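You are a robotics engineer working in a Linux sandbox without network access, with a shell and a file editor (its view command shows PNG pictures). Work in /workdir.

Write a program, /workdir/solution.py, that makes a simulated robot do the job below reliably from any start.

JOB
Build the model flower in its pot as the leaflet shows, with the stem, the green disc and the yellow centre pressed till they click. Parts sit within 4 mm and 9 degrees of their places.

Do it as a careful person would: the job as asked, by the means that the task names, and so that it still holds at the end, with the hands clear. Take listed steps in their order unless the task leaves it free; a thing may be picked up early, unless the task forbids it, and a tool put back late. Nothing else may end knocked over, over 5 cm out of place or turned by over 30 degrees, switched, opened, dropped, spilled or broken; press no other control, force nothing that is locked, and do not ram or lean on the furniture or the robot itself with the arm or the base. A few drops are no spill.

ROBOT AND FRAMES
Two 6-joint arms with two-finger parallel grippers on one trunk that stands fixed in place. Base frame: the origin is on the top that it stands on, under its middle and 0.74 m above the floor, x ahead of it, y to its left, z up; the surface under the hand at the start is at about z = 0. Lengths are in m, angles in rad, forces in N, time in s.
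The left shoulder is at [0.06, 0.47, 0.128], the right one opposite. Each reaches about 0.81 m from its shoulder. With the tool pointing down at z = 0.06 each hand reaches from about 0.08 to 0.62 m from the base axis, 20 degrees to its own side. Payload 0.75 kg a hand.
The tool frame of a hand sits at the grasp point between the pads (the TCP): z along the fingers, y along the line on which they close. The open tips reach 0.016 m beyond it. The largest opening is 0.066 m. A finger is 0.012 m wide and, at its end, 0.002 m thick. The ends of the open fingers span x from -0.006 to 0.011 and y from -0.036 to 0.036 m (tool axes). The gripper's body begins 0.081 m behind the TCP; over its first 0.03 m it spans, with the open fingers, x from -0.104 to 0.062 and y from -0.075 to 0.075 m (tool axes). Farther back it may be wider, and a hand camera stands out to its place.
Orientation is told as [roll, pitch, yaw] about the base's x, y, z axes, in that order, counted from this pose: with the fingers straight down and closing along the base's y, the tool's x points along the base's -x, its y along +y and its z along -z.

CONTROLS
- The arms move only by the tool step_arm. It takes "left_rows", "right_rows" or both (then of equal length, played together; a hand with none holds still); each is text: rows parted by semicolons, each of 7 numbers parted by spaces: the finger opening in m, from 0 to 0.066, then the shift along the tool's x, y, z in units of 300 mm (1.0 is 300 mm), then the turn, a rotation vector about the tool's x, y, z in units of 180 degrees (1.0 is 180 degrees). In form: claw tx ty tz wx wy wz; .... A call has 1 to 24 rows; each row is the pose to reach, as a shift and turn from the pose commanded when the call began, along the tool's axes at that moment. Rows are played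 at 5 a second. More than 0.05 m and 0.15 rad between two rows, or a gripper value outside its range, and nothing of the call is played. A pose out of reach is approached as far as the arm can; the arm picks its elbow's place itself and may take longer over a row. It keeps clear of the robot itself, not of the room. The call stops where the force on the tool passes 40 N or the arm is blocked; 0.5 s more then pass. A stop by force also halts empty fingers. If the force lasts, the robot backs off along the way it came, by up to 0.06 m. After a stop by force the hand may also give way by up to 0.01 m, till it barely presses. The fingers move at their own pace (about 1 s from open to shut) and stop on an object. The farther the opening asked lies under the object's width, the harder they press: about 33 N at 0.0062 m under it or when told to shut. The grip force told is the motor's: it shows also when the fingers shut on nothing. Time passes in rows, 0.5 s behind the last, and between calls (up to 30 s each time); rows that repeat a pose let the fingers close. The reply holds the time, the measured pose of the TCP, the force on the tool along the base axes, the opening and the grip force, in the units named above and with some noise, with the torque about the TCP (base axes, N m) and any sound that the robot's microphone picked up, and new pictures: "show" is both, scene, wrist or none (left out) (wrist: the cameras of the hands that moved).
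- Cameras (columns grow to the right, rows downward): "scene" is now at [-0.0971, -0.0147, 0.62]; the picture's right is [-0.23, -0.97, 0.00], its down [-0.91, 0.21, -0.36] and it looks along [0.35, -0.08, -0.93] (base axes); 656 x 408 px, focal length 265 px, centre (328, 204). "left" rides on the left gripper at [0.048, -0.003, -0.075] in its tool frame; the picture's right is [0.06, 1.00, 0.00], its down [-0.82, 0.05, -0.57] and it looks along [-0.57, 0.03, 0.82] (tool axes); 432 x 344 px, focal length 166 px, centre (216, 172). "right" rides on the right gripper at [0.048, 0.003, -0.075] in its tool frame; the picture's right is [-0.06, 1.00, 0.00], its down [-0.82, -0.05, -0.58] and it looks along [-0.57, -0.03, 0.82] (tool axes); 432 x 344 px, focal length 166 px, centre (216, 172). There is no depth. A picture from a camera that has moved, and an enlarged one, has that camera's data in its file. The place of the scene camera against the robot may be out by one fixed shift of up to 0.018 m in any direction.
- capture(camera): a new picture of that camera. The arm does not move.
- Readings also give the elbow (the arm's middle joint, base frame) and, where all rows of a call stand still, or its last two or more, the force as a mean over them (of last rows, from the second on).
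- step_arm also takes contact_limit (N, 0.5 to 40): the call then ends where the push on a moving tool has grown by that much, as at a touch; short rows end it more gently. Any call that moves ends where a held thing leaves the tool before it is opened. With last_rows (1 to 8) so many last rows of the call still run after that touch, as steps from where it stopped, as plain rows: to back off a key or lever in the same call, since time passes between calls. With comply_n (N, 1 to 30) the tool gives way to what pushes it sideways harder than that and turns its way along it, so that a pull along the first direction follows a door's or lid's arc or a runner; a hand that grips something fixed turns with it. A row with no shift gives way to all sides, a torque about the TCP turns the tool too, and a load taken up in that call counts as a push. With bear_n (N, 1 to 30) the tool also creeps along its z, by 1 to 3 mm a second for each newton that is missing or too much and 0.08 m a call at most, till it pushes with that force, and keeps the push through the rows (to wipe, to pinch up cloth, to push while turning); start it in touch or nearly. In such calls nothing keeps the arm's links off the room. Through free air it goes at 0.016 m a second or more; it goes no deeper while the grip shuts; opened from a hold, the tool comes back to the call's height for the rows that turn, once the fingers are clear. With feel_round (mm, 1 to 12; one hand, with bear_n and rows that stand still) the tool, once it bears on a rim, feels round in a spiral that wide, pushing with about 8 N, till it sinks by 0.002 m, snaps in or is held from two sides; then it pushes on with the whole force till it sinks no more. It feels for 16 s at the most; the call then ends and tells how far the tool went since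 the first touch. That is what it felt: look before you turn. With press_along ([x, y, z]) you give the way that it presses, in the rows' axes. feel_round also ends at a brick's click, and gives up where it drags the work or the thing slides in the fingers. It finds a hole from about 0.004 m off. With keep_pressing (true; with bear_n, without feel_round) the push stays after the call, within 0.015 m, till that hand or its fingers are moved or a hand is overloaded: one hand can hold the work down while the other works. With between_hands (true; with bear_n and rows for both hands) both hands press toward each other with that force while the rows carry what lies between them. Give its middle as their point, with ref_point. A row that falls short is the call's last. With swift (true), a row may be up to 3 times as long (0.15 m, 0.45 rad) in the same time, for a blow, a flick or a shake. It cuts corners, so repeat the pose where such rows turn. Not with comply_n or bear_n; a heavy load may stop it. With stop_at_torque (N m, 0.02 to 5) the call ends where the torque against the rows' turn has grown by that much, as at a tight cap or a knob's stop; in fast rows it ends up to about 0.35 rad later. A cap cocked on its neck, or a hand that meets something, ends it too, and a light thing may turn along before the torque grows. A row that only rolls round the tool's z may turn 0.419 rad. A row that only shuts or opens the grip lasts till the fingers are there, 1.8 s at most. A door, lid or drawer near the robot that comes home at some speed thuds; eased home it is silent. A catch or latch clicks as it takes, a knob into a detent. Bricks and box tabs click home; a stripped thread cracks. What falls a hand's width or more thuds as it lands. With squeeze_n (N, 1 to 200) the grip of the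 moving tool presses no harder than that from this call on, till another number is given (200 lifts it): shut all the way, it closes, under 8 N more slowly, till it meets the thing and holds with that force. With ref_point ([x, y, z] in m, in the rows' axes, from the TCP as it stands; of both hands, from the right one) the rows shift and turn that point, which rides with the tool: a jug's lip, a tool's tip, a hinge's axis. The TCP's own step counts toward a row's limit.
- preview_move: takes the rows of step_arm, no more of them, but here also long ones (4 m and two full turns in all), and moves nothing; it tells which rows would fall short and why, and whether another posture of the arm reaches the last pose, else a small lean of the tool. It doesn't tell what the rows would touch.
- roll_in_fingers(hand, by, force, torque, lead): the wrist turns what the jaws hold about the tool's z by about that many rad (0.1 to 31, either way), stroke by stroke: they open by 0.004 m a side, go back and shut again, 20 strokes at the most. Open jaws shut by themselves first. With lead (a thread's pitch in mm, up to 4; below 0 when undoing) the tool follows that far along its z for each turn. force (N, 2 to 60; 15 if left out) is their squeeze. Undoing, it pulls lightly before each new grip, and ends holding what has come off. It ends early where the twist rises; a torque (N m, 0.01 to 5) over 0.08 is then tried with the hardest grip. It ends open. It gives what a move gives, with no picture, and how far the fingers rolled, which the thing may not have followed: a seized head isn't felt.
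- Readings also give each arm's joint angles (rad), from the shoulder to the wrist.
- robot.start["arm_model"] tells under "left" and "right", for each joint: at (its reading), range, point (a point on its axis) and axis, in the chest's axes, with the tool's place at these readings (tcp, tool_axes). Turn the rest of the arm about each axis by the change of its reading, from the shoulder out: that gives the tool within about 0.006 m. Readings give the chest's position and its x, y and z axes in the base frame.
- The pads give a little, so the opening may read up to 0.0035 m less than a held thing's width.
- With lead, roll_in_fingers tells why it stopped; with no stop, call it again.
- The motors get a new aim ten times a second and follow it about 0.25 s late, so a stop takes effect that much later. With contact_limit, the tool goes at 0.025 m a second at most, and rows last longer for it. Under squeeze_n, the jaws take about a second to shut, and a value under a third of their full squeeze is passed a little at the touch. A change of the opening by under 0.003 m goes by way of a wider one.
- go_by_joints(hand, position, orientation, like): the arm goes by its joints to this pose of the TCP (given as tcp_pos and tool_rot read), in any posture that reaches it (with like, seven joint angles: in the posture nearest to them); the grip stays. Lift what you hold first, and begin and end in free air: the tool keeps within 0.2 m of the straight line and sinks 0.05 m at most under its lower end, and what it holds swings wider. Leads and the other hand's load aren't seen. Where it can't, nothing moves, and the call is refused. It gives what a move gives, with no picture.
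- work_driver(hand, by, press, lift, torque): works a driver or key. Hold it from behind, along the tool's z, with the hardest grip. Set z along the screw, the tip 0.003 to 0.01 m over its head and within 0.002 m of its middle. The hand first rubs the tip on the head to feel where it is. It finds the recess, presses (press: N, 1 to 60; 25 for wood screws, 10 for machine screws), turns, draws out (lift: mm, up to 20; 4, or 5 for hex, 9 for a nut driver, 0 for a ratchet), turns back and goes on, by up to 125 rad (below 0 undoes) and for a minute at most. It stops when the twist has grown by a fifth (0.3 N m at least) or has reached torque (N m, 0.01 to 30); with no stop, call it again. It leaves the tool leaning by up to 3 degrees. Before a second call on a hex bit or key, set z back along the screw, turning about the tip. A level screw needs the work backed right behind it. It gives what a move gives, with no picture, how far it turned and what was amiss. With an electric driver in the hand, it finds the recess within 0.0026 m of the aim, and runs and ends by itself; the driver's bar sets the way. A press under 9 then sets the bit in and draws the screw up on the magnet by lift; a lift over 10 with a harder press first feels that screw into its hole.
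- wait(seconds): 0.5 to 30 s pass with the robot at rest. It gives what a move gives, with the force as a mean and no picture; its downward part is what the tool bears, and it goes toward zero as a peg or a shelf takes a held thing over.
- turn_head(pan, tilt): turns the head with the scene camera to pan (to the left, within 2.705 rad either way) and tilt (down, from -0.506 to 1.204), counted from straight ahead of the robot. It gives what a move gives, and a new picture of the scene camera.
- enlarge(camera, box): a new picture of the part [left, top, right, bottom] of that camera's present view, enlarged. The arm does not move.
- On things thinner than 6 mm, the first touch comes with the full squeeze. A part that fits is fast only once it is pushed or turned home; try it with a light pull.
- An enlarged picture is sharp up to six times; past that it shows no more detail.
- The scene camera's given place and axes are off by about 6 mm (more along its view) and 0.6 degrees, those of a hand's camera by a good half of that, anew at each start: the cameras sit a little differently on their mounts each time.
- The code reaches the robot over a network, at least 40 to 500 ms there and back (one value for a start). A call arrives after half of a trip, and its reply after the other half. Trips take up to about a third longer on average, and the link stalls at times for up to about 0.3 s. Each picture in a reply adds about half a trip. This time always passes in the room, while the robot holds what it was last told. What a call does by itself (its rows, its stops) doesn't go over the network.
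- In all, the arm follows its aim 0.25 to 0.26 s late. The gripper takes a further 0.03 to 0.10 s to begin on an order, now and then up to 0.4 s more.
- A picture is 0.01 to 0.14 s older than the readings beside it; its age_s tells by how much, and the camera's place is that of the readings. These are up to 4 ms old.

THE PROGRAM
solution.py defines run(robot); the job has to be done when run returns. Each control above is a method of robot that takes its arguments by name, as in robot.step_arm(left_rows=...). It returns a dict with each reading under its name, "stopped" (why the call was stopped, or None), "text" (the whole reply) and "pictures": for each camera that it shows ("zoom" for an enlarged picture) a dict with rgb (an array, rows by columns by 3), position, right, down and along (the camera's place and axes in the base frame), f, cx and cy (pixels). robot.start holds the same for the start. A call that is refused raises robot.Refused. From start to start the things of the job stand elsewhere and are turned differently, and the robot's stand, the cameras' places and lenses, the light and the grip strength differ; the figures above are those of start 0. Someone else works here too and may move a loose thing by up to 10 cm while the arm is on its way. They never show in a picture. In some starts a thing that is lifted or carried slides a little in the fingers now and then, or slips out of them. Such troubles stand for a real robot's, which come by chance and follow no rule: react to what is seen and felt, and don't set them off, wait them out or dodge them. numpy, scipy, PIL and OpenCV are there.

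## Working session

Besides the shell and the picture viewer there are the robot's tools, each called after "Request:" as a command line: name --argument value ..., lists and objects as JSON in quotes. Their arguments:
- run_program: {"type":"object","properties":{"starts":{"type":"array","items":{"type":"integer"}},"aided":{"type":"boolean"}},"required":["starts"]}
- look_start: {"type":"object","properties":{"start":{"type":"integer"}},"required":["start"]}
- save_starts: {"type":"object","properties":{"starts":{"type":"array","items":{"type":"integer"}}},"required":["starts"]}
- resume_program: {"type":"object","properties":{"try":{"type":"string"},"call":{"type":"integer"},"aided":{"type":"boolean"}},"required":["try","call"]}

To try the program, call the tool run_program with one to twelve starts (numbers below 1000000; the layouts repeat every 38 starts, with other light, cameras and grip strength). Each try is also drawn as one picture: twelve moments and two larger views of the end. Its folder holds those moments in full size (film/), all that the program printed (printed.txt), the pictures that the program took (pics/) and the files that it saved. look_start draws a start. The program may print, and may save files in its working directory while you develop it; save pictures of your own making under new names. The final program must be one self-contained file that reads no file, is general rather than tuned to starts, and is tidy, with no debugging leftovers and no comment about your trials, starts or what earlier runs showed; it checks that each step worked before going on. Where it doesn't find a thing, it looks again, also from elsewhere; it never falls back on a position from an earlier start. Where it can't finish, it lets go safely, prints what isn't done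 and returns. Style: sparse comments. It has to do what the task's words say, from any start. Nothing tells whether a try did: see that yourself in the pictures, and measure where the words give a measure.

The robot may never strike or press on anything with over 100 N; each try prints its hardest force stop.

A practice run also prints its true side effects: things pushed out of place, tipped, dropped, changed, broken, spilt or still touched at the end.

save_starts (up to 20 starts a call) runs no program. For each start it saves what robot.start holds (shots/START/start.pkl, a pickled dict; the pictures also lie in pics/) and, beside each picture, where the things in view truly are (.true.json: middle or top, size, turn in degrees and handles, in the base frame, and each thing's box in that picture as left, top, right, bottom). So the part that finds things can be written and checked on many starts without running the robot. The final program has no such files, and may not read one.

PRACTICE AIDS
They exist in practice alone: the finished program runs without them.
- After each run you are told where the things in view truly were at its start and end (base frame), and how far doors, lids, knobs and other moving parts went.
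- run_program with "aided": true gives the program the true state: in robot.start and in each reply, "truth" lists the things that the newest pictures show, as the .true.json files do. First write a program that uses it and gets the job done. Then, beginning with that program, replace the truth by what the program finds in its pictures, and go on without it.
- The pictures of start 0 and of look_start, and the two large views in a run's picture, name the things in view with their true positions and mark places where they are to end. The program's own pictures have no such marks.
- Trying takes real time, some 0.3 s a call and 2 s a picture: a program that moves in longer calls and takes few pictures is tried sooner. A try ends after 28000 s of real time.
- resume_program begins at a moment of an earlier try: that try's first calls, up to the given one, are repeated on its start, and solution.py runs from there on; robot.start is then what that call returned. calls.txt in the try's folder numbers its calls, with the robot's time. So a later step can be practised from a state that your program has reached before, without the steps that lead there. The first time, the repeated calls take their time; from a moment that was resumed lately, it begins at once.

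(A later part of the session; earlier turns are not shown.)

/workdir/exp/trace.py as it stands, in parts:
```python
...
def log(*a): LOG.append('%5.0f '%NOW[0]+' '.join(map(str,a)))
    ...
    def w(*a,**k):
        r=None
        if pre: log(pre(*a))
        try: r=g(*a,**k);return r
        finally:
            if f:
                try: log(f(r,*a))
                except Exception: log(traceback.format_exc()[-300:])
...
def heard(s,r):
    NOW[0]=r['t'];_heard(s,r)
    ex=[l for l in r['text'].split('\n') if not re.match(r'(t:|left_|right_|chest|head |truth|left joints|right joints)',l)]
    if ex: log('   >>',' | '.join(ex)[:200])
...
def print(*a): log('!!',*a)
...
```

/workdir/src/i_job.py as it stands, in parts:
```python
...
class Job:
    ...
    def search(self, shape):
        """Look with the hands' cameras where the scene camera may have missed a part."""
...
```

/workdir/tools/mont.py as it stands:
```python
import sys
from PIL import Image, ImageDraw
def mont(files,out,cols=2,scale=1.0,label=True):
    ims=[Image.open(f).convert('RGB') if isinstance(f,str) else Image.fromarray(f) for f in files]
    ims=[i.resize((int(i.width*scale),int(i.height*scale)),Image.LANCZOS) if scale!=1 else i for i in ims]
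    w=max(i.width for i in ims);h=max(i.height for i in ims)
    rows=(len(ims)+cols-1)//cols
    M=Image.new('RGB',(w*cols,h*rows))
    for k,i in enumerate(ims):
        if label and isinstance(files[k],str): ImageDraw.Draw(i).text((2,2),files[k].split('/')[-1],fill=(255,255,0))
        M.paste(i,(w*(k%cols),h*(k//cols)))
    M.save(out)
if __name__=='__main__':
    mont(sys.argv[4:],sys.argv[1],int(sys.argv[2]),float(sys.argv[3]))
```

```bash
cd /workdir; sed -i 's/(t:|left_|right_|chest/(t:|stops so far|left_|right_|chest/' exp/trace.py; for s in 5 6 7; do sed -i -E '/>> stops so far: [0-9]+, the hardest at [0-9]+ N$/d; s/stops so far: [0-9]+, the hardest at [0-9]+ N( \| )?//; s/ \(the readings are from.*//; /!! Setback: (left|right) arm stopped/d; s/  +/ /g; s/\[ /[/g' runs/023_start$s/log.txt; done; wc -l runs/023_start*/log.txt; head -90 runs/023_start7/log.txt | cut -c1-170; tail -1 runs/023_start7/log.txt
```

```text
   715 runs/023_start5/log.txt
   355 runs/023_start6/log.txt
   371 runs/023_start7/log.txt
  1441 total
 21 #1 survey built 0 loose 13 missing [0, 0, 0, 0, 0] pot [287.8 -42.2 0. ] [0. -0. 72.5]
 54 #2 pin 0.91 0.78 0.90 stem [349.2 106. 22.6] [0.2 0.1 -90.8] 0.88
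 54 plan pick l:middle/16:45- insert l:middle/16:45-
 54 take stem l:middle/16:45- open 31
 61 #3 aim 0.90 [2.8 -5.8 -73.1] [1. 2.5 -0. ] e[7 2 11][-3 1 1]
 64 #4 aim 0.87 [-1.3 1.4 -17.3] [0.3 -0. -0.7] e[6 1 9][-3 1 1]
 66 #5 aim 0.89 [0.4 -0. -19.8] [-0.2 -0. 0.1] e[6 1 9][-3 1 1]
 70 #6 aim 0.92 [-0.5 -0.8 0.6] [0.2 -0.1 -0.2] e[6 1 9][-3 1 2]
 72 gripped 14.4
 75 #7 load 0.80 [-0.3 -0.2 0.9] [0.6 0.3 0.4] op 14.4
 75 plan insert l:middle/16:45-
 83 #8 load 0.76 [-0.3 -0.2 0.5] [0.7 0.2 0.1] op 14.4
 83 #9 watch 0.80/0.81 0.88/0.53 0.80/0.77 [0.8 3.1 50.4] [-0.8 -3.7 0.9] tip[1.8 3. ] e[4 1 10][-3 2 1] e[3 0 6][3 1 2]
 91 #10 watch 0.67/0.92 0.89/0.37 0.83/0.63 [0.6 0.6 18.3] [0.1 -0.1 0.2] tip[0.7 0.6] e[4 1 11][-3 3 1] e[3 0 6][3 0 2]
 97 #11 watch 0.63/0.91 0.89/0.38 0.83/0.60 [0.2 0.3 7.8] [-0. 0.3 0.4] tip[0.1 0.3] e[4 1 10][-3 3 2] e[3 0 6][3 1 2]
 104 >> heard: snap
 109 #12 sits 0.72/0.86 0.90/0.44 0.74/0.84 [0.2 -0.3 -2. ] [-0.4 0.1 -0.3] True
 120 #13 survey built 1 loose 12 missing [0, 0, 0, 0, 0] pot [287.3 -41.9 0.8] [0.1 0.1 72.5]
 134 #14 pin 0.80 0.13 0.12 leaf [430.1 -465.2 13.6] [0.8 49.9 -68.3] 0.87
 134 plan pick r:root/10:12- insert r:root/10:12-
 134 take leaf r:root/10:12- open 25
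 141 #15 aim 0.77 [-4.5 -6.5 -68.8] [-2.4 -0.5 -1.4] e[7 -2 8][1 0 3]
 147 #16 aim 0.84 [1.9 2. -16.7] [2.5 -1.1 -1.7] e[4 -1 6][2 -1 1]
 149 #17 aim 0.83 [-0.4 1.4 -19.9] [-0.1 -0.4 -0.5] e[4 -1 6][3 -2 2]
 155 #18 aim 0.80 [-0.1 0.4 1.8] [0.2 0.7 0.1] e[4 0 6][2 -2 2]
 160 #19 aim 0.80 [-0.2 0.7 -0.1] [0.4 -0.8 -0.7] e[4 0 6][3 -2 2]
 162 gripped 11.0
 165 #20 load 0.74 [-0.3 -0.7 -0.4] [-0.4 -1. 1.3] op 10.9
 165 plan insert r:root/10:13-
 176 #21 load 0.89 [-1. -1.5 -0.4] [-1.4 -0.1 3. ] op 10.3
 176 #22 watch 0.68/0.85 0.83/0.62 0.90/0.69 [7. 1.9 42.2] [-0.8 -1.8 0.9] tip[7.4 1.7] e[1 -6 0][-2 2 1] e[4 1 7][-3 2 0]
 183 #23 watch 0.65/0.87 0.82/0.51 0.89/0.71 [-0.7 0.5 18.2] [0.1 0.6 -0.4] tip[-0.8 0.5] e[1 -6 0][-2 2 1] e[3 1 6][-2 2 1]
 188 #24 watch 0.62/0.88 0.74/0.50 0.90/0.74 [-1.2 -0. 14.5] [0. 1.1 0.4] tip[-1.5 -0. ] e[1 -6 0][-2 2 1] e[3 1 6][-2 2 1]
 195 #25 watch 0.69/0.88 0.76/0.50 0.89/0.75 [0.7 -0.3 19.1] [-0.1 0.1 -0.5] tip[0.7 -0.3] e[1 -6 0][-2 2 1] e[3 1 6][-2 2 1]
 200 #26 watch 0.60/0.88 0.83/0.50 0.92/0.71 [-2.8 -0. 14.5] [-0.4 1. -0.3] tip[-3. -0.2] e[1 -6 0][-2 2 1] e[3 1 6][-2 2 1]
 207 #27 watch 0.69/0.89 0.73/0.50 0.90/0.77 [-0.1 0.4 19.1] [-0. 0.4 0.1] tip[-0.2 0.4] e[1 -6 -1][-2 2 1] e[3 1 6][-2 2 1]
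 212 #28 watch 0.67/0.88 0.84/0.49 0.91/0.69 [-2.2 0.3 14.6] [-0.3 0.9 -0.2] tip[-2.4 0.2] e[1 -6 0][-2 2 1] e[3 1 6][-2 2 1]
 219 #29 watch 0.75/0.88 0.78/0.49 0.89/0.70 [0.7 0.1 18.3] [0.1 -0. -0.4] tip[0.7 0.1] e[1 -6 0][-2 2 1] e[3 1 6][-2 2 1]
 224 #30 watch 0.58/0.85 0.81/0.51 0.88/0.65 [-0.5 0.1 13.8] [-0.4 -1.4 0.3] tip[-0.1 -0. ] e[1 -6 -1][-2 2 1] e[3 1 6][-2 2 1]
 231 #31 watch 0.76/0.88 0.67/0.49 0.88/0.69 [-0.9 0.5 18.6] [0.3 0.3 -0.3] tip[-1. 0.6] e[1 -6 -1][-2 2 1] e[3 1 6][-2 2 1]
 236 #32 watch 0.61/0.87 0.84/0.54 0.85/0.67 [-0.4 0.4 13.8] [-0.3 0.1 -0.1] tip[-0.4 0.3] e[1 -6 -1][-2 2 1] e[3 1 6][-2 2 1]
 236 !! Setback: the leaf would not go in.
 252 #33 survey built 1 loose 11 missing [0, 0, 0, 0, 0] pot [287.3 -41.4 0.6] [0.4 -0. 72.7]
 252 plan insert r:root/10:13-
 267 #34 load 0.90 [-1.9 -1.4 0.2] [-0.6 0. 2.2] op 9.2
 267 #35 watch 0.65/0.84 0.78/0.61 0.89/0.77 [5.9 2.7 40.7] [-1. -2.3 2. ] tip[6.6 2.5] e[1 -6 0][-2 3 1] e[11 1 8][-2 2 2]
 274 #36 watch 0.70/0.84 0.73/0.48 0.89/0.73 [0.6 1.1 17.9] [-0.9 0.5 -0.7] tip[0.4 0.9] e[1 -7 -1][-2 2 1] e[9 0 8][-2 1 2]
 280 #37 watch 0.64/0.82 0.81/0.53 0.89/0.59 [-0.2 -0.1 13.6] [0.1 0.3 0.5] tip[-0.2 -0.1] e[1 -6 -1][-2 2 1] e[9 0 8][-2 2 2]
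 286 #38 watch 0.69/0.85 0.64/0.50 0.91/0.61 [0. -0.4 18.3] [0.5 0.6 0.3] tip[-0.1 -0.2] e[2 -6 0][-1 2 1] e[9 0 8][-2 2 2]
 292 #39 watch 0.68/0.86 0.83/0.54 0.91/0.65 [-1. -0.1 9.2] [0. 0.4 0.3] tip[-1.1 -0.1] e[1 -5 0][-1 2 1] e[9 0 7][-2 2 2]
 301 #40 sits 0.60/0.84 0.83/0.59 0.90/0.53 [0.9 -0. 0.7] [-1.1 3.2 -0.4] True
 316 #41 survey built 2 loose 11 missing [0, 0, 0, 0, 0] pot [287.2 -41.6 0.6] [0.3 0.1 72.1]
 329 #42 pin 0.76 0.10 0.18 leaf [377.6 369.3 13.4] [0.6 48.8 -176.2] 0.86
 329 plan pick l:root/10:12- insert l:root/10:12-
 329 take leaf l:root/10:12- open 25
 341 #43 aim 0.85 [3.3 10.9 -63.3] [-2.3 2.9 -2.7] e[-7 14 -3][-1 3 3]
 347 #44 aim 0.90 [-1. 1. -16.9] [-0.8 -0.4 -0.2] e[-5 15 -3][-1 3 4]
 350 #45 aim 0.92 [-0.4 -0.8 -19.9] [-0.1 -0.3 0.7] e[-4 15 -2][0 3 4]
 353 #46 aim 0.82 [0.5 0.7 0.3] [0.2 1.5 -0.6] e[-4 16 -3][-1 4 4]
 355 gripped 11.8
 358 #47 load 0.87 [0.9 0.1 -0.8] [-0.7 0.5 0.4] op 11.6
 358 plan insert l:root/10:12-
 372 #48 load 0.95 [-3.3 0.4 -0.3] [0.7 3.1 -1.2] op 8.9
 372 #49 watch 0.87/0.82 0.68/0.64 0.94/0.66 [7.2 -0.1 43.3] [0.6 3.4 0.2] tip[6.3 0.1] e[1 2 3][0 3 1] e[-2 -2 3][2 0 1]
 380 #50 watch 0.83/0.84 0.69/0.43 0.91/0.47 [-0.3 1.1 19. ] [0.7 -0.2 0.8] tip[-0.3 1.3] e[0 2 3][0 3 2] e[-2 0 3][2 0 2]
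 386 #51 watch 0.86/0.84 0.71/0.43 0.92/0.51 [0.2 0.3 18.8] [-0.1 -0.3 -0.3] tip[0.3 0.3] e[0 3 4][0 2 2] e[-1 0 3][2 0 2]
 391 #52 watch 0.81/0.80 0.77/0.36 0.91/0.61 [-0.2 -0.5 8.4] [-0.1 -0.1 0.4] tip[-0.2 -0.5] e[0 2 3][0 3 2] e[-2 0 2][2 0 2]
 401 #53 sits 0.64/0.83 0.86/0.58 0.86/0.60 [0.7 -0. 0.2] [0.8 3.2 -0. ] True
 414 #54 survey built 3 loose 10 missing [0, 0, 0, 0, 0] pot [287.7 -41.9 0.3] [0. 0.2 72.2]
 426 #55 pin 0.98 0.06 0.08 disc [421.3 -194.4 34.7] [0. -0. -99.3] 0.98
 426 plan pick r:peg/9:10- insert r:peg/9:10-
 426 take disc r:peg/9:10- open 24
 434 #56 aim 0.97 [2.6 -1.9 -60.8] [-1.9 1. -1.9] e[-1 -4 0][0 2 2]
 437 #57 aim 0.98 [-0.2 -0.5 -20.1] [0. 0.1 0.1] e[-1 -4 -1][0 2 2]
 443 #58 aim 0.96 [-0.2 0. 0.3] [0.1 0.1 0. ] e[-1 -4 0][0 2 2]
 445 gripped 7.4
 448 #59 load 0.97 [-0.3 0.1 0.4] [-0.2 0.3 0.1] op 7.4
 456 #60 socket 0.97
 456 plan insert r:peg/9:10-
 469 #61 load 0.97 [-0.7 0. 0.4] [0.2 2.4 2.2] op 7.4
 469 #62 watch 0.89/0.70 0.98/0.76 0.97/0.82 [6.7 3.7 35.1] [-0.6 0.1 5. ] tip[6.7 3.4] e[2 -7 -1][-1 2 3] e[13 8 5][-3 1 3]
 474 #63 watch 0.87/0.61 0.99/0.85 0.97/0.78 [0.1 0.1 15.3] [0. -0.1 -0.2] tip[0.2 0.1] e[2 -7 -2][-1 2 3] e[13 8 3][-4 2 3]
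 479 #64 watch 0.84/0.60 0.97/0.85 0.97/0.78 [-0. 0.8 5.8] [-0.2 -0.1 -0.3] tip[0. 0.7] e[2 -7 -2][-1 2 3] e[13 8 6][-2 1 3]
 486 >> heard: snap
 492 #65 sits 0.80/0.74 0.97/0.80 0.96/0.66 [0.2 0.7 -2.2] [-0.4 -0.2 -0.2] True
 503 #66 survey built 4 loose 9 missing [0, 0, 0, 0, 0] pot [288.7 -41.9 -0.2] [-0.2 0. 72.3]
 518 #67 pin 0.93 0.07 0.31 petal [334. 270.9 16.6] [1.4 17.9 -24.9] 0.91
 518 plan pick l:root/9:-30+ insert l:root/9:-30+
 518 take petal l:root/9:-30+ open 24
 528 #68 aim 0.94 [5.2 -3. -60.7] [1.1 -1.3 -1.7] e[-7 0 -1][-2 -1 1]
 1964 truth [('ed f', [0.288, -0.042, 0.033], -107.0, 0), ('peta', [0.313, -0.087, 0.2], -62.0, 6), ('peta', [0.239, -0.027, 0.2], 163.0, 6), ('peta', [0.264, 0.004, 0.2], 118.0, 6), ('peta', [0.304, 0.007, 0.2], 73.0, 7), ('peta', [0.273, -0.091, 0.2], -107.0, 6), ('peta', [0.334, -0.018, 0.2], 28.0, 6), ('peta', [0.242, -0.066, 0.2], -152.0, 6), ('peta', [0.338, -0.057, 0.2], -17.0, 6), ('leaf', [0.307, 0.018, 0.091], 73.0, 3), ('leaf', [0.27, -0.102, 0.091], -107.0, 3), ('stem', [0.288, -0.042, 0.117], -108.0, 0), ('d bl', [0.288, -0.042, 0.19], -107.0, 0), (' flo', [0.288, -0.042, 0.211], -16.0, 0)]
```

```bash
cd /workdir; rm -f tmp/a.png; python3 tools/mont.py tmp/a.png 1 1 runs/023_start7/o026.jpg runs/023_start7/o032.jpg runs/023_start7/o039.jpg; sed -n 90,200p runs/023_start7/log.txt | cut -c1-125
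```

```text
 528 #68 aim 0.94 [5.2 -3. -60.7] [1.1 -1.3 -1.7] e[-7 0 -1][-2 -1 1]
 530 #69 aim 0.93 [-1.4 1.1 -21.1] [-0. -0.4 -0.3] e[-5 1 -1][-2 -1 2]
 533 #70 aim 0.93 [0.1 -0.1 -20.3] [-0.1 0. 0. ] e[-5 1 -1][-2 -1 2]
 539 #71 aim 0.93 [-0.7 0.9 0.2] [-0. 0.4 0. ] e[-3 1 0][-2 -1 2]
 540 gripped 8.4
 543 #72 load 0.92 [2.9 -0.1 -0.9] [0.4 1. 0.2] op 8.4
 543 plan insert l:root/9:-29+
 552 #73 load 0.88 [3.1 -0.3 -1.4] [-0.4 1.1 -0.1] op 8.4
 552 #74 watch 0.82/0.84 0.63/0.93 0.85/0.82 [-3.5 1. 35.3] [-1.5 1.4 0.8] tip[-3.8 0.7] e[-1 2 1][0 2 1] e[3 -7 5][4 0 2]
 557 #75 watch 0.78/0.85 0.75/0.92 0.82/0.85 [-0.3 1.9 10.7] [-1. -1.2 -0.9] tip[-0.1 1.7] e[1 4 0][-1 3 0] e[4 -6 4][3 0 2]
 563 #76 watch 0.86/0.86 0.79/0.92 0.87/0.86 [0.6 -0.6 11.6] [-0.1 0.2 -0.2] tip[0.6 -0.6] e[1 4 0][-1 3 0] e[4 -6 4][3 0 2]
 569 #77 watch 0.86/0.86 0.67/0.93 0.85/0.93 [-0.3 0.2 4.3] [0.1 0. -0. ] tip[-0.3 0.3] e[1 4 0][-1 3 0] e[4 -6 4][3 0 2]
 578 #78 sits 0.86/0.88 0.86/0.92 0.90/0.94 [0.6 0.1 1. ] [-0.5 6.9 0. ] True
 590 #79 survey built 5 loose 8 missing [0, 0, 0, 0, 0] pot [288.9 -42. -0.1] [0. 0.1 72.9]
 600 #80 pin 0.55 0.06 0.05 petal [104.1 -206.3 10.2] [0.5 19.2 34.2] 0.77
 600 plan pick r:root/9:-20+ insert r:root/9:-20+
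 600 take petal r:root/9:-20+ open 24
 607 #81 aim 0.76 [2.2 -6.4 -60.2] [0.7 2.8 -2.1] e[1 -6 2][-2 2 2]
 613 #82 aim 0.79 [-0.2 -1.4 -18.2] [-0.2 -1.2 0.4] e[2 -7 1][-1 1 2]
 616 #83 aim 0.61 [0.7 -1. -22.1] [-0.5 0.9 -0.4] e[1 -7 3][-1 2 2]
 622 #84 aim 0.89 [-1.2 0.1 2.2] [1.1 -1. 0.5] e[2 -7 1][-2 1 2]
 625 #85 aim 0.82 [0. 0.6 0.5] [-0. -0.1 -0. ] e[2 -7 1][-1 1 2]
 626 gripped 9.3
 629 #86 load 0.78 [0.3 0.2 0.6] [0.8 0.1 -0.7] op 9.3
 629 plan insert r:root/9:-20+
 640 #87 load 0.85 [1.7 -0. 0.8] [-0.2 -0.6 -0.1] op 8.8
 640 #88 watch 0.80/0.77 0.36/0.92 0.86/0.90 [-2.1 -7.9 30.2] [-0.7 3.1 3.3] tip[-2.6 -8. ] e[3 -7 -4][-1 2 3] e[14 8 9][-3 2
 648 #89 watch 0.75/0.81 0.00/0.94 0.80/0.95 [0.2 -1.2 12.3] [-0.2 -0.6 -1. ] tip[0.3 -1.2] e[3 -7 -4][-2 1 2] e[14 8 9][-3 2
 653 #90 watch 0.80/0.82 0.00/0.94 0.78/0.94 [-0.4 0.7 13.5] [0.4 0.1 0.1] tip[-0.4 0.8] e[3 -7 -4][-2 1 2] e[14 8 10][-3 2 2
 659 #91 watch 0.80/0.85 0.00/0.91 0.72/0.94 [0.1 0.5 4.2] [0. -0.1 -0.3] tip[0.1 0.5] e[3 -7 -4][-2 2 2] e[14 7 10][-3 2 2]
 669 #92 sits 0.86/0.84 0.85/0.94 0.86/0.95 [0.7 0.4 0.8] [1.2 6.7 -0.3] True
 683 #93 survey built 6 loose 7 missing [0, 0, 0, 0, 0] pot [289.1 -41.9 -0.2] [-0. 0.1 73. ]
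 692 #94 pin 0.91 0.04 0.05 petal [339.8 -306.2 17.6] [-0.1 20.4 44. ] 0.89
 692 plan pick r:root/9:-0+ insert r:root/9:-0+
 692 take petal r:root/9:-0+ open 24
 698 #95 aim 0.94 [1.6 1.4 -64.4] [-1. 1.5 -1.2] e[-3 0 4][0 2 1]
 704 #96 aim 0.61 [-1.1 -0.7 -20.6] [0.2 0.4 -0.3] e[-3 -1 4][-1 2 1]
 707 #97 aim 0.77 [-0.4 -0.3 -1.1] [0.1 0.7 -0.2] e[-2 -1 5][-1 3 1]
 711 #98 aim 0.78 [-0. -0.2 1.1] [0.1 -0.7 0.4] e[-2 -1 4][-1 2 1]
 713 gripped 9.0
 716 #99 load 0.85 [0.1 0.4 1. ] [1.6 -0.3 0.7] op 9.0
 716 plan insert r:root/9:-0+
 728 #100 load 0.91 [0.1 0.1 1.5] [0.5 -0.5 -0.2] op 8.9
 728 #101 watch 0.77/0.85 0.85/0.85 0.94/0.87 [0.8 6.9 33.9] [-1.4 -2.2 2. ] tip[1.2 6.7] e[3 -6 0][-1 2 3] e[8 6 9][-3 2 1]
 735 #102 watch 0.84/0.91 0.79/0.91 0.85/0.94 [0.3 -0. 12.8] [0.5 -0.3 0. ] tip[0.3 0.1] e[3 -6 -1][-1 3 3] e[9 6 10][-3 2 1]
 741 #103 watch 0.84/0.91 0.89/0.91 0.86/0.94 [-0.1 -0. 4.4] [-0.3 0.4 -0. ] tip[-0.2 -0.1] e[3 -6 -1][-1 3 2] e[8 6 10][-3 2
 750 #104 sits 0.80/0.90 0.80/0.75 0.88/0.95 [0.7 -0.3 0.8] [1. 6.4 0.2] True
 765 #105 survey built 7 loose 6 missing [0, 0, 0, 0, 0] pot [288.6 -41.7 0.1] [0.1 0. 73.1]
 778 #106 pin 0.83 0.36 0.21 petal [196.7 264.1 16.4] [0. 19.2 -3.5] 0.84
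 778 plan pick l:root/9:-40+ insert l:root/9:-40+
 778 take petal l:root/9:-40+ open 24
 783 #107 aim 0.92 [7.2 2. -58.8] [0.3 2.1 -2.4] e[-6 4 -5][-1 2 2]
 790 #108 aim 0.92 [-1.6 -0.5 -21.3] [0.3 -0.3 -0.7] e[-5 5 -4][-1 2 2]
 792 #109 aim 0.92 [0.1 -0.5 -20.8] [-0.1 0.1 -0. ] e[-5 5 -4][-1 2 2]
 798 #110 aim 0.92 [-2.1 -1.1 -3.7] [0.6 -0.2 -0.4] e[-5 6 -3][-1 2 2]
 803 #111 aim 0.90 [-2.2 -1.4 -3.6] [0.7 -0.5 -0.4] e[-5 6 -3][-1 2 2]
 805 >> stopped in row 1 (left hand): the force on the tool passed its limit at 44 N
 806 gripped 0.0
 812 #112 survey built 7 loose 6 missing [0, 0, 0, 0, 0] pot [288.6 -41.7 0.1] [0.1 0. 73.1]
 834 #113 pin 0.90 0.25 0.19 petal [436.1 -127.9 10.6] [-0.7 19.6 155.4] 0.88
 834 plan pick r:root/9:-40+ insert r:root/9:-40+
 834 take petal r:root/9:-40+ open 24
 852 #114 aim 0.84 [-1. 4.9 -64.6] [-0. -1.3 -3.6] e[0 -5 5][2 0 3]
 855 #115 aim 0.88 [0.8 -1.8 -18. ] [-0.3 -0.1 -0.1] e[0 -4 4][2 1 3]
 858 #116 aim 0.89 [0.6 -0.5 -18.5] [-0.4 0. 0.2] e[0 -4 4][1 1 3]
 863 #117 aim 0.91 [0.4 0.2 0.3] [0.2 0. -0. ] e[0 -3 4][2 1 3]
 865 gripped 8.5
 868 #118 load 0.91 [4.6 -0.5 1.1] [-2.9 -0.1 1.4] op 8.5
 868 plan insert r:root/9:-40+
 889 #119 load 0.91 [5.4 -0. 0.5] [-0.4 -2.5 0.1] op 8.4
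 889 #120 watch 0.77/0.82 0.00/0.87 0.87/0.17 [1.2 -13. 25.2] [4.2 3.4 1.1] tip[0.6 -12.2] e[-2 -14 -7][1 0 0] e[14 9 8][-3 2
 894 #121 watch 0.51/0.89 0.00/0.00 0.76/0.12 [-0.7 0.4 11.5] [-3.2 2.1 -0.7] tip[-1. -0.2] e[-1 -14 -8][2 2 -1] e[13 10 9][-
 899 #122 watch 0.42/0.89 0.00/0.00 0.75/0.17 [-0.3 -0.6 12.1] [-0.7 0.4 -2.4] tip[-0.3 -0.7] e[-2 -15 -9][1 2 -2] e[12 11 9]
 905 #123 watch 0.71/0.89 0.00/0.00 0.79/0.13 [-0. 0.5 6. ] [-1.1 -0.2 0.6] tip[0. 0.3] e[0 -15 -9][0 2 -2] e[12 11 9][-3 1 3
 914 #124 sits 0.15/0.84 0.00/0.00 0.12/0.18 [-0.3 -1.1 2.7] [-1.3 -0.2 1.1] None
 914 !! Setback: the petal did not stay in.
 929 #125 survey built 7 loose 6 missing [0, 0, 0, 0, 0] pot [289.1 -41.6 0.1] [-0.1 0. 73. ]
 941 #126 pin 0.62 0.25 0.17 petal [169.9 65. 17.1] [-2. 17.6 6.6] 0.63
 941 plan pick r:root/9:-20+ insert r:root/9:-20+
 948 take petal r:root/9:-20+ open 24
 955 #127 aim 0.62 [0.1 -6. -56.8] [2.5 -0.3 -2.8] e[0 -6 -3][-2 -1 2]
 959 #128 aim 0.89 [1.9 0.1 -21.2] [0.3 -0.9 -0. ] e[-1 -7 -1][-2 -2 2]
 962 #129 aim 0.90 [0.3 0.8 -20.7] [0.2 -0.1 0. ] e[-1 -6 0][-3 -2 3]
 968 #130 aim 0.86 [-1.8 0. -1.8] [-0.3 0.4 -0.1] e[0 -7 0][-3 -1 2]
 973 #131 aim 0.90 [0.2 0.2 0.3] [-0.1 0.2 0.1] e[0 -7 1][-2 -1 2]
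 975 gripped 8.8
 978 #132 load 0.56 [3.2 -0.6 0.1] [-2.3 -1.8 0.3] op 8.8
 978 plan insert r:root/9:-22+
 987 #133 load 0.86 [0.5 -0.2 -1.5] [-1. 1.3 0.2] op 8.8
 987 #134 watch 0.64/0.82 0.71/0.92 0.83/0.87 [-8. -3.8 31.6] [1.2 -1.5 1.8] tip[-7.8 -3.6] e[1 -6 -2][-1 1 2] e[6 4 8][-3 1 
 994 #135 watch 0.81/0.80 0.81/0.93 0.82/0.94 [0.9 -1.1 12.6] [0.9 -0.7 0.8] tip[1. -0.9] e[2 -6 -2][-1 1 2] e[7 5 7][-3 1 1]
 999 #136 watch 0.80/0.80 0.81/0.94 0.87/0.84 [-0.7 -0.4 13.1] [0.2 0.1 0. ] tip[-0.7 -0.4] e[2 -6 -3][-1 1 3] e[7 5 7][-3 1 
 1004 #137 watch 0.82/0.81 0.77/0.90 0.80/0.87 [-0.3 -0.4 7.4] [-1.1 -0.6 -0.3] tip[-0.2 -0.5] e[2 -7 -3][-1 1 2] e[7 5 7][-3
 1010 #138 watch 0.80/0.80 0.81/0.91 0.88/0.92 [1. 0.1 13.6] [0.9 -0.1 0.2] tip[1. 0.3] e[3 -7 -2][-1 2 3] e[8 5 7][-3 1 1]
 1016 #139 watch 0.82/0.81 0.83/0.90 0.86/0.90 [0. -0.5 6.6] [-0.5 -0.4 -0. ] tip[0.1 -0.6] e[3 -7 -3][-1 1 2] e[7 5 7][-3 1 
 1025 #140 sits 0.90/0.82 0.81/0.92 0.89/0.91 [0.8 0.2 0.9] [0.2 6.9 -0.2] True
 1035 #141 survey built 8 loose 5 missing [0, 0, 0, 0, 0] pot [289.2 -41.9 -0.2] [-0.1 0.1 73.1]
 1052 #142 pin 0.90 0.21 0.48 petal [253.1 132.9 16.7] [0.8 19.7 11.7] 0.89
 1052 plan pick l:root/9:20- insert l:root/9:20-
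 1052 take petal l:root/9:20- open 24
 1065 #143 aim 0.87 [-0. 6.1 -67.1] [-1. -2.3 -1.8] e[4 -5 5][0 3 2]
 1070 #144 aim 0.80 [-0.5 -2. -20. ] [-2.2 -0.1 0.8] e[2 -3 5][-2 3 3]
 1075 #145 aim 0.84 [0.9 -0.3 -19.9] [0.1 -0.4 0.2] e[2 -3 5][-2 3 3]
 1078 #146 aim 0.85 [-0.2 -0.6 -0.3] [-1.4 0.2 1.1] e[2 -2 5][-3 3 3]
 1080 gripped 8.5
 1083 #147 load 0.89 [-0.3 -0.5 -0.7] [-0.9 0.1 1. ] op 8.5
 1083 plan insert l:root/9:20-
 1093 #148 load 0.84 [-1.8 0. -1.1] [-1. 4.7 0.1] op 8.5
 1093 #149 watch 0.80/0.84 0.91/0.86 0.81/0.75 [3.9 -0.4 34.7] [2. 5.1 -0.6] tip[3. -0.] e[0 3 1][-1 3 0] e[4 -6 3][3 0 3]
 1100 #150 watch 0.88/0.94 0.85/0.91 0.85/0.74 [0.2 0.2 11.7] [-0.6 0.2 -0.4] tip[0.1 0.1] e[0 3 -2][-1 3 0] e[4 -7 3][3 0 3]
 1105 #151 watch 0.84/0.92 0.91/0.89 0.86/0.77 [-0.1 0.3 3.2] [0.2 -0.1 0.4] tip[-0.1 0.4] e[0 3 -1][-1 3 0] e[3 -7 3][3 0 2]
```

View /workdir/tmp/a.png

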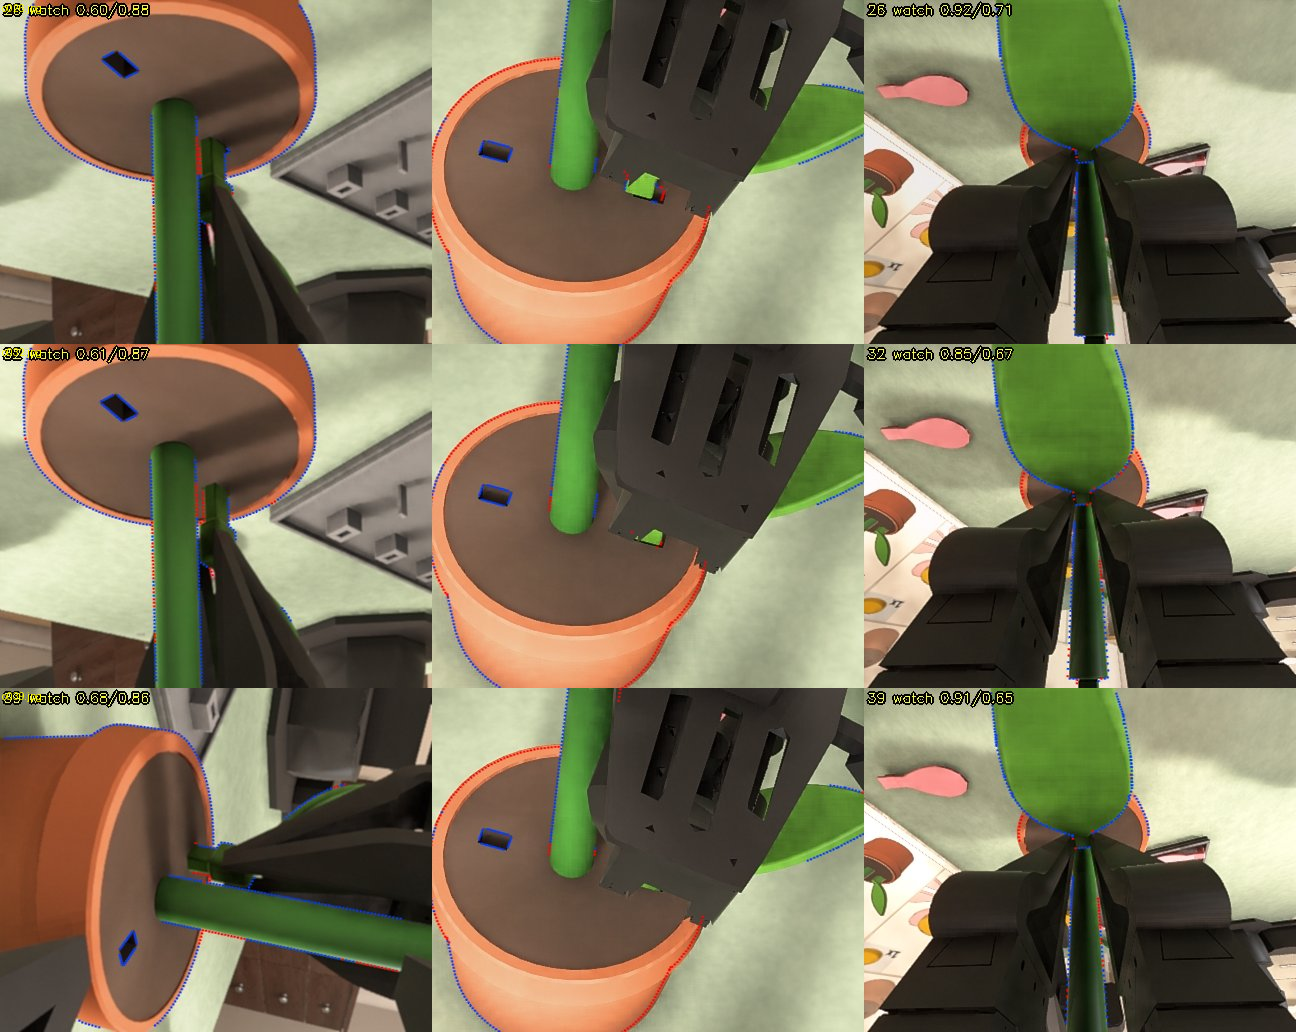

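```bash
cd /workdir; cat > tools/lg.py <<'E'
import sys,re
# condensed log: lg.py run start [t0 t1]
f='runs/%s_start%s/log.txt'%(sys.argv[1],sys.argv[2]);t0,t1=(list(map(float,sys.argv[3:5]))+[1e9])[:2] if len(sys.argv)>3 else (0,1e9)
out=[];aim=None
def nums(s): return [[float(x) for x in g.split()] for g in re.findall(r'\[([-\d\. e]+)\]',s)]
def v(a,d=1): return ','.join(('%.*f'%(d,x)).replace('-0.0','0').replace('0.0','0') if abs(x)<.05 else '%.*f'%(d,x) for x in a)
for l in open(f):
    m=re.match(r'\s*(\d+) +(.*)',l)
    if not m: out.append('\n'+l.rstrip());continue
    t,s=int(m[1]),re.sub(' +',' ',m[2]);w=s.split()
    if not t0<=t<=t1: continue
    k=w[1] if w[0][0]=='#' else w[0]
    if k=='aim': n=nums(s);aim='aim%s(%s)%s'%(w[0],v(n[0]),w[2][1:]);continue
    if aim: out.append(aim);aim=None
    if k=='survey': out.append('\n%d %s b%s l%s pot(%s;%.0f)'%(t,w[0],w[3],w[5],v(nums(s)[-2][:2],0),nums(s)[-1][2]))
    elif k=='pin': n=nums(s);out.append('pin%s %s(%s;%s)%s'%(w[0],re.search('[a-z]{4,}',s)[0],v(n[0],0),v(n[1],0),w[-1][1:]))
    elif k=='plan': out.append('<'+' '.join(w[1:]).replace('insert','ins').replace('root/','r').replace('blade/','b')+'>')
    elif k=='take': pass
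    elif k=='gripped': out.append('g'+w[1])
    elif k=='load':
        n=nums(s)
        if max(map(abs,n[0]))>2.5 or max(map(abs,n[1]))>6 or float(w[2])<.6: out.append('load%s(%s;%s)%s'%(w[0],v(n[0],0),v(n[1],0),w[2][1:]))
    elif k=='watch':
        n=nums(s);sc=[float(x) for x in re.findall(r'\b[01]\.\d\d\b',s.split('[')[0])]
        out.append('w%s(%s,%.1f)%s'%(w[0],v(n[2]),n[0][2],'?' if min(sc)<.3 else ''))
    elif k=='sits': n=nums(s);out.append('sits%s(%s;%s)%s'%(w[0],v(n[0]),v(n[1],0),w[-1][0]))
    elif k=='>>':
        m=re.search(r'(\w+) hand\).* at (\d+) N',s)
        out.append('STOP%s%s'%(m[1][0],m[2]) if m else 'BODY' if "robot's body" in s else s[3:90])
    elif k=='truth': pass
    else: out.append(s.replace('Setback: ','')[:110])
print(' '.join(out))
E
python3 tools/lg.py 023 7 1110; python3 tools/lg.py 023 6
```

```text
sits#152(0.9,0.2,0.9;1,6,0)T 
1125 #153 b9 l4 pot(289,-42;73) pin#154 petal(179,272,16;11,16,7).80 <pick l:r9:-40+ ins l:r9:-40+> aim#158(-0.9,-1.1,-7.3).91 STOPl44 g14.6 
1173 #159 b9 l4 pot(289,-42;73) pin#160 petal(197,260,17;13,18,10).88 <pick l:r9:28- ins l:r9:28-> aim#164(-0.1,-0.2,-7.5).74 g9.6 load#165(2,-1,-7;-3,-2,0).77 <ins l:r9:30-> load#166(2,-2,-6;-4,-1,2).78 w#167(5.4,1.9,23.2) w#168(1.9,1.0,10.6) w#169(0,0.1,11.5) w#170(0,0.2,3.0) sits#171(1.1,0.2,1.1;0,6,0)T 
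1272 #172 b10 l3 pot(289,-42;73) pin#173 petal(272,-359,16;-1,20,-39).90 <pick r:r9:-30- ins r:r9:-30-> aim#175(0.5,-1.5,-19.7).86 STOPr47 g26.7 
1306 #176 b10 l3 pot(289,-42;73) pin#177 petal(272,-359,17;-0,20,-39).88 <pick r:r9:-30+ ins r:r9:-30+> aim#179(-1.8,0.5,-19.8).93 STOPr41 g26.1 
1342 #180 b10 l3 pot(289,-42;73) pin#181 petal(272,-359,16;-1,20,-39).89 <pick r:r9:-20- ins r:r9:-20-> aim#184(1.7,-0.2,-20.3).92 STOPr48 g27.0 
1378 #185 b10 l3 pot(289,-42;73) pin#186 petal(272,-359,16;-1,20,-39).87 <pick r:r9:-50+ ins r:r9:-50+> aim#188(-1.1,1.2,-20.3).91 STOPr40 g25.6 
1419 #189 b10 l3 pot(289,-42;73) pin#190 petal(273,-359,17;-0,20,-39).88 <pick r:r9:-50- ins r:r9:-50-> aim#194(0.8,-0.8,-4.7).93 STOPr53 g27.0 
1463 #195 b10 l3 pot(289,-42;73) pin#196 petal(274,-359,16;-0,20,-39).87 <pick r:r9:-20+ ins r:r9:-20+> aim#199(-0.3,0,-19.1).93 STOPr42 g26.6 
1499 #200 b10 l3 pot(289,-42;73) pin#201 petal(274,-359,17;-1,20,-39).90 <pick r:b26:-26+ rest r:r9:-30+ ins r:r9:-30+> aim#205(-0.6,0.4,-0.5).95 g25.6 <rest r:r9:-30+ ins r:r9:-30+> 
1558 #208 b10 l3 pot(289,-42;73) pin#209 petal(97,-239,11;1,18,70).86 <pick r:r9:-0+ ins r:r9:-0+> aim#213(-0.3,-0.4,0.6).88 g9.4 <ins r:r9:1+> w#216(3.6,-5.8,33.6) w#217(-0.4,0.4,12.7) w#218(0.4,-0.1,3.9) sits#219(0.3,0.2,1.6;2,7,0)T 
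1650 #220 b11 l2 pot(289,-41;73) pin#221 petal(462,10,4;179,-11,-85).88 <pick l:r5:-160- pass r:b26:-56- rest r:r9:10- ins r:r9:10-> aim#225(0.3,0.1,-0.3).82 g3.8 <pass r:b26:-56- rest r:r9:10- ins r:r9:10-> aim#232(-0.2,0.4,0.1).87 g25.8 <rest r:r9:10- ins r:r9:10-> 
1767 #235 b11 l2 pot(289,-41;73) pin#236 petal(358,-298,17;0,18,108).74 <pick r:r9:10- ins r:r9:10-> aim#241(-0.4,1.6,-0.4).78 g9.0 <ins r:r9:12-> w#244(7.1,3.6,32.4) w#245(0.7,0.9,13.3) w#246(-0.5,0.5,12.6) w#247(0.3,0.1,8.0) w#248(0.4,-0.2,14.0) w#249(-0.1,0.2,4.6) sits#250(0.7,0,0.9;-0,6,-0)T 
1872 #251 b12 l1 pot(289,-42;73) pin#252 centre(399,175,6;0,-0,-1).97 <pick l:rim/46:25+ ins l:rim/46:25+> aim#255(-0.2,-0.5,0.3).97 g44.5 <ins l:rim/46:25+> w#258(-3.1,4.1,37.3) w#259(-0.7,1.0,12.6) w#260(-0.4,-0.1,12.0) w#261(-0.1,0.5,5.9) heard: snap |  sits#262(0.1,-0.1,0.1;0,-0,-1)T 
1964 #263 b13 l0 pot(290,-42;73) !! The flower is built. real 1813 cpu 116

16 #1 b0 l13 pot(252,6;86) pin#2 stem(290,215,23;0,0,-93).91 <pick l:middle/16:45+ ins l:middle/16:45+> aim#6(0.1,0.2,0.1).89 g14.0 <ins l:middle/16:45+> w#9(-1.3,-1.3,46.4) w#10(-0.4,-0.8,18.3) w#11(-0.4,0,7.4) heard: snap sits#12(-0.2,0,-3.2;0,-0,-1)T 
100 #13 b1 l12 pot(251,6;86) pin#14 leaf(18,-177,14;-2,41,28).87 <pick l:r10:12- ins l:r10:12-> aim#19(0.8,-1.6,2.1).91 g10.6 <ins l:r10:12-> load#21(-1,0,4;0,2,-1).87 w#22(-1.0,1.3,46.2) w#23(-1.3,0.1,19.2) w#24(-0.7,0.2,18.5) w#25(-0.9,-0.7,9.8) sits#26(0.6,-0.3,1.0;-0,4,-0)T 
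192 #27 b2 l11 pot(251,6;86) pin#28 leaf(350,118,13;-2,49,-148).81 <pick l:r10:-60+ rest r:r10:12- ins r:r10:12-> aim#31(-0.6,0,-0.7).83 g11.8 <rest r:r10:12- ins r:r10:12-> 
243 #34 b2 l11 pot(251,6;86) pin#35 leaf(189,-67,16;-19,47,-86).91 <pick r:r10:6- ins r:r10:6-> aim#39(-0.3,0.1,0.7).90 g9.5 <ins r:r10:5-> w#42(7.2,-6.5,45.6) w#43(-0.7,-0.6,18.9) w#44(-0.1,0.2,11.9) sits#45(0.7,0.3,0.3;-0,4,-1)T 
307 #46 b3 l10 pot(251,6;87) pin#47 disc(320,-114,35;0,0,-165).98 <pick r:peg/9:25- ins r:peg/9:25-> aim#51(-0.1,-0.5,-0.1).99 g7.7 #53 socket 0.97 <ins r:peg/9:25-> w#55(2.3,6.8,33.7) w#56(-1.3,0.6,13.8) w#57(0.5,-0.2,13.8) w#58(-0.3,-1.6,9.0) heard: thud sits#59(2.4,0.6,0.9;-1,-4,4)N !! the disc did not stay in. 
386 #60 b3 l10 pot(252,6;87) pin#61 disc(346,81,27;0,41,-102).95 <pick l:peg/9:25+ ins l:peg/9:25+> aim#64(-0.1,-0.6,0.1).98 g7.4 #66 socket 0.97 <ins l:peg/9:25+> w#68(0.9,-0.9,38.9) w#69(0,0.2,15.1) w#70(0.3,0.5,6.1) heard: snap sits#71(0.6,0.9,-2.3;-0,0,0)T 
458 #72 b4 l9 pot(253,6;87) pin#73 petal(238,452,10;-1,19,-34).90 <pick l:r9:-20+ ins l:r9:-20+> aim#76(-0.6,-0.1,0.2).89 g9.2 <ins l:r9:-19+> w#79(-3.1,-2.0,35.3) w#80(-0.3,-1.0,12.9)? w#81(0.3,0.3,3.2)? sits#82(0.5,0.1,1.1;-0,7,0)T 
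510 #83 b4 l9 pot(253,6;87) pin#84 petal(305,-339,11;-0,20,-75).87 <pick r:r9:-20+ ins r:r9:-20+> aim#89(0,-0.3,0.5).91 g8.9 <ins r:r9:-20+> w#92(-6.7,3.9,38.4) w#93(-0.1,0.6,11.2) w#94(0.2,-0.4,3.7)? sits#95(0.9,-0.1,1.2;-0,7,-0)T 
573 #96 b4 l9 pot(253,6;86) pin#97 petal(161,166,17;2,25,-124).89 <pick l:r9:-20+ ins l:r9:-20+> aim#101(0.4,0.3,0.2).91 g9.0 <ins l:r9:-20+> w#104(-2.1,-1.8,-0.3)? load#105(-2,0,4;-0,3,-1).67 w#106(11.1,-0.3,5.8)? w#107(11.1,-0.3,5.8)? !! cannot see the petal over its place. 
635 #108 b4 l7 pot(253,6;87) <ins l:r9:-18+> w#110(2.6,-2.6,34.6) w#111(0.4,0,14.0) w#112(0.3,0.5,3.8) sits#113(0.7,0.2,1.0;0,7,0)T 
669 #114 b4 l7 pot(253,6;87) pin#115 petal(73,240,11;-18,3,22).90 <pick l:r9:-20- ins l:r9:-20-> aim#119(-0.2,0.7,-0.1).90 g8.7 <ins l:r9:-21-> w#122(-0.2,0.8,35.9) w#123(-0.1,0.4,14.0) w#124(-0.3,0.4,13.7) w#125(-0.8,-0.3,13.9) w#126(0.1,0.5,13.8) w#127(0.4,-0.4,13.9) w#128(0.5,-0.3,13.6) w#129(0.3,-0.6,13.8) w#130(0.7,-0.5,13.6) w#131(0.6,-0.1,13.7) w#132(1.3,0.3,13.7) !! the petal would not go in. 
763 #133 b4 l6 pot(252,6;87) <ins l:r9:-22-> w#135(1.5,-0.4,37.1)? w#136(0.4,-0.3,13.8) w#137(0.1,-0.3,13.8) w#138(-0.5,-0.6,14.0) w#139(0.9,0.4,13.7) w#140(0.2,0.4,13.9) w#141(0.7,0.9,13.7) w#142(-0.2,0.9,13.8) w#143(0.7,1.5,13.7) w#144(0.3,0.6,13.8) w#145(0.9,0.4,13.8) !! the petal would not go in. ASIDE 
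840 #147 b4 l7 pot(253,6;87) STOPl40 pin#148 petal(508,408,10;0,20,17).92 <pick l:r9:-40+ ins l:r9:-40+> aim#153(-0.8,0.5,-1.3).91 g8.8 <ins l:r9:-39+> w#156(-3.2,-0.2,31.7) w#157(-0.1,0.9,14.1) w#158(1.7,-0.7,13.8) w#159(0.3,-0.1,14.0) w#160(0.7,-0.5,13.9) w#161(0.2,-0.4,14.1) load#162(-3,-1,1;-2,-1,4).58 w#163(1.3,-2.6,13.4) w#164(1.3,-2.6,13.4) w#165(0.7,0.3,14.0) w#166(0.5,-0.2,14.3) w#167(1.7,-0.5,13.6) w#168(2.9,-2.1,14.3) !! the petal would not go in. 
939 #169 b4 l6 pot(252,7;87) <ins l:r9:-42+> load#170(2,-0,0;0,-13,2).58 w#171(0.3,3.0,28.2)? w#172(-0.3,-0.7,14.1)? w#174(2.7,-1.6,7.5)? w#175(2.7,-1.6,7.5)? load#176(-5,0,4;-2,-2,4).46 w#177(-0.6,0.6,0.7)? w#178(-0.6,0.6,0.7)? !! cannot see the petal over its place. 
975 #179 b4 l6 pot(252,6;87) <rest r:r9:-20+ ins r:r9:-20+> 
995 #181 b4 l7 pot(252,6;87) BODY pin#182 petal(114,19,11;1,19,-34).86 <pick r:r9:-20+ ins r:r9:-20+> BODY BODY right hand out of reach, approached as far as the arm can: row 20 (row 20: the arm woul aim#185(-29.0,-45.8,-49.7).88 right hand out of reach, approached as far as the arm can: row 16 (row 16: the arm woul g24.1 right hand out of reach, approached as far as the arm can: row 3 (row 3: the arm would  left hand out of reach, approached as far as the arm can: row 1 (row 1: the arm would m 
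1045 #186 b4 l7 pot(252,6;87) BODY BODY pin#187 petal(116,68,12;2,20,72).00 !! the petal is not where it was. BODY 
1054 #188 b4 l9 pot(252,6;87) BODY BODY left hand out of reach, approached as far as the arm can: row 11 (row 11: joint 5 at it pin#189 petal(115,19,11;178,-3,-34).77 <pick l:b26:-171+ pass r:r9:20+ ins r:r9:20+> left hand out of reach, approached as far as the arm can: row 5 (row 5: joint 5 at its  aim#190(44.4,-9.8,-123.5).84 heard: pop, pop, thud |  aim#194(60.7,-25.5,-60.0).86 g40.3 !! the left hand missed the petal. 
1139 #195 b2 l11 pot(247,8;86) pin#196 stem(234,16,74;-92,81,-126).77 <pick r:middle/16:45- ins r:middle/16:45-> left hand out of reach, approached as far as the arm can: row 2 (row 2: joint 5 at its  aim#198(8.9,-0.9,-8.2).14 g30.7 !! the stem is not where it was. left hand out of reach, approached as far as the arm can: row 1 (row 1: joint 5 at its  
1180 #199 b2 l11 pot(247,8;86) pin#200 stem(225,6,74;90,63,67).77 <pick r:middle/16:60- ins r:middle/16:60-> left hand out of reach, approached as far as the arm can: row 1 (row 1: joint 5 at its  aim#205(7.2,-4.9,-4.5).89 g13.9 load#206(8,1,-5;6,1,-3).89 <ins r:middle/16:61-> left hand out of reach, approached as far as the arm can: row 1 (row 1: joint 5 at its  left hand out of reach, approached as far as the arm can: row 1 (row 1: joint 5 at its  load#207(8,2,-6;8,2,-4).96 w#208(-2.4,-2.3,42.2)? load#209(8,2,-5;8,2,-4).93 w#210(3.9,-4.3,12.5)? w#211(3.9,-4.3,12.5)? w#212(2.1,-1.4,12.6)? w#213(-0.2,0.1,14.8)? w#214(0,-0.5,14.8)? load#215(8,2,-5;8,1,-4).93 w#216(-0.4,0.1,14.0)? w#217(-0.4,0.1,14.0)? w#218(0.5,0.1,6.4)? heard: snap |  sits#219(-0.2,0.2,-2.6;0,-0,-0)T left hand out of reach, approached as far as the arm can: row 2 (row 2: joint 5 at its  
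1285 #220 b3 l10 pot(242,7;82) pin#221 disc(296,-46,29;-0,28,-141).82 <pick r:peg/9:25+ ins r:peg/9:25+> left hand out of reach, approached as far as the arm can: row 1 (row 1: joint 5 at its  aim#225(1.3,-6.1,2.1).20 g24.1 !! the disc is not where it was. left hand out of reach, approached as far as the arm can: row 1 (row 1: joint 5 at its  
1327 #226 b3 l10 pot(242,8;82) pin#227 disc(300,-36,31;-1,29,-127).78 <pick r:peg/9:40- ins r:peg/9:40-> left hand out of reach, approached as far as the arm can: row 1 (row 1: joint 5 at its  aim#231(-7.4,0.5,-2.6).34 g23.4 !! the disc is not where it was. left hand out of reach, approached as far as the arm can: row 1 (row 1: joint 5 at its  
1371 #232 b3 l10 pot(242,8;82) pin#233 disc(294,-45,31;-14,27,-124).80 <pick r:peg/9:25- ins r:peg/9:25-> left hand out of reach, approached as far as the arm can: row 2 (row 2: joint 5 at its  aim#237(0.1,-4.4,4.7).08 g24.3 !! the disc is not where it was. left hand out of reach, approached as far as the arm can: row 2 (row 2: joint 5 at its  !! Not done: disc, petal, petal, petal, petal, petal, petal, petal, petal, centre. real 1579 cpu 112
```

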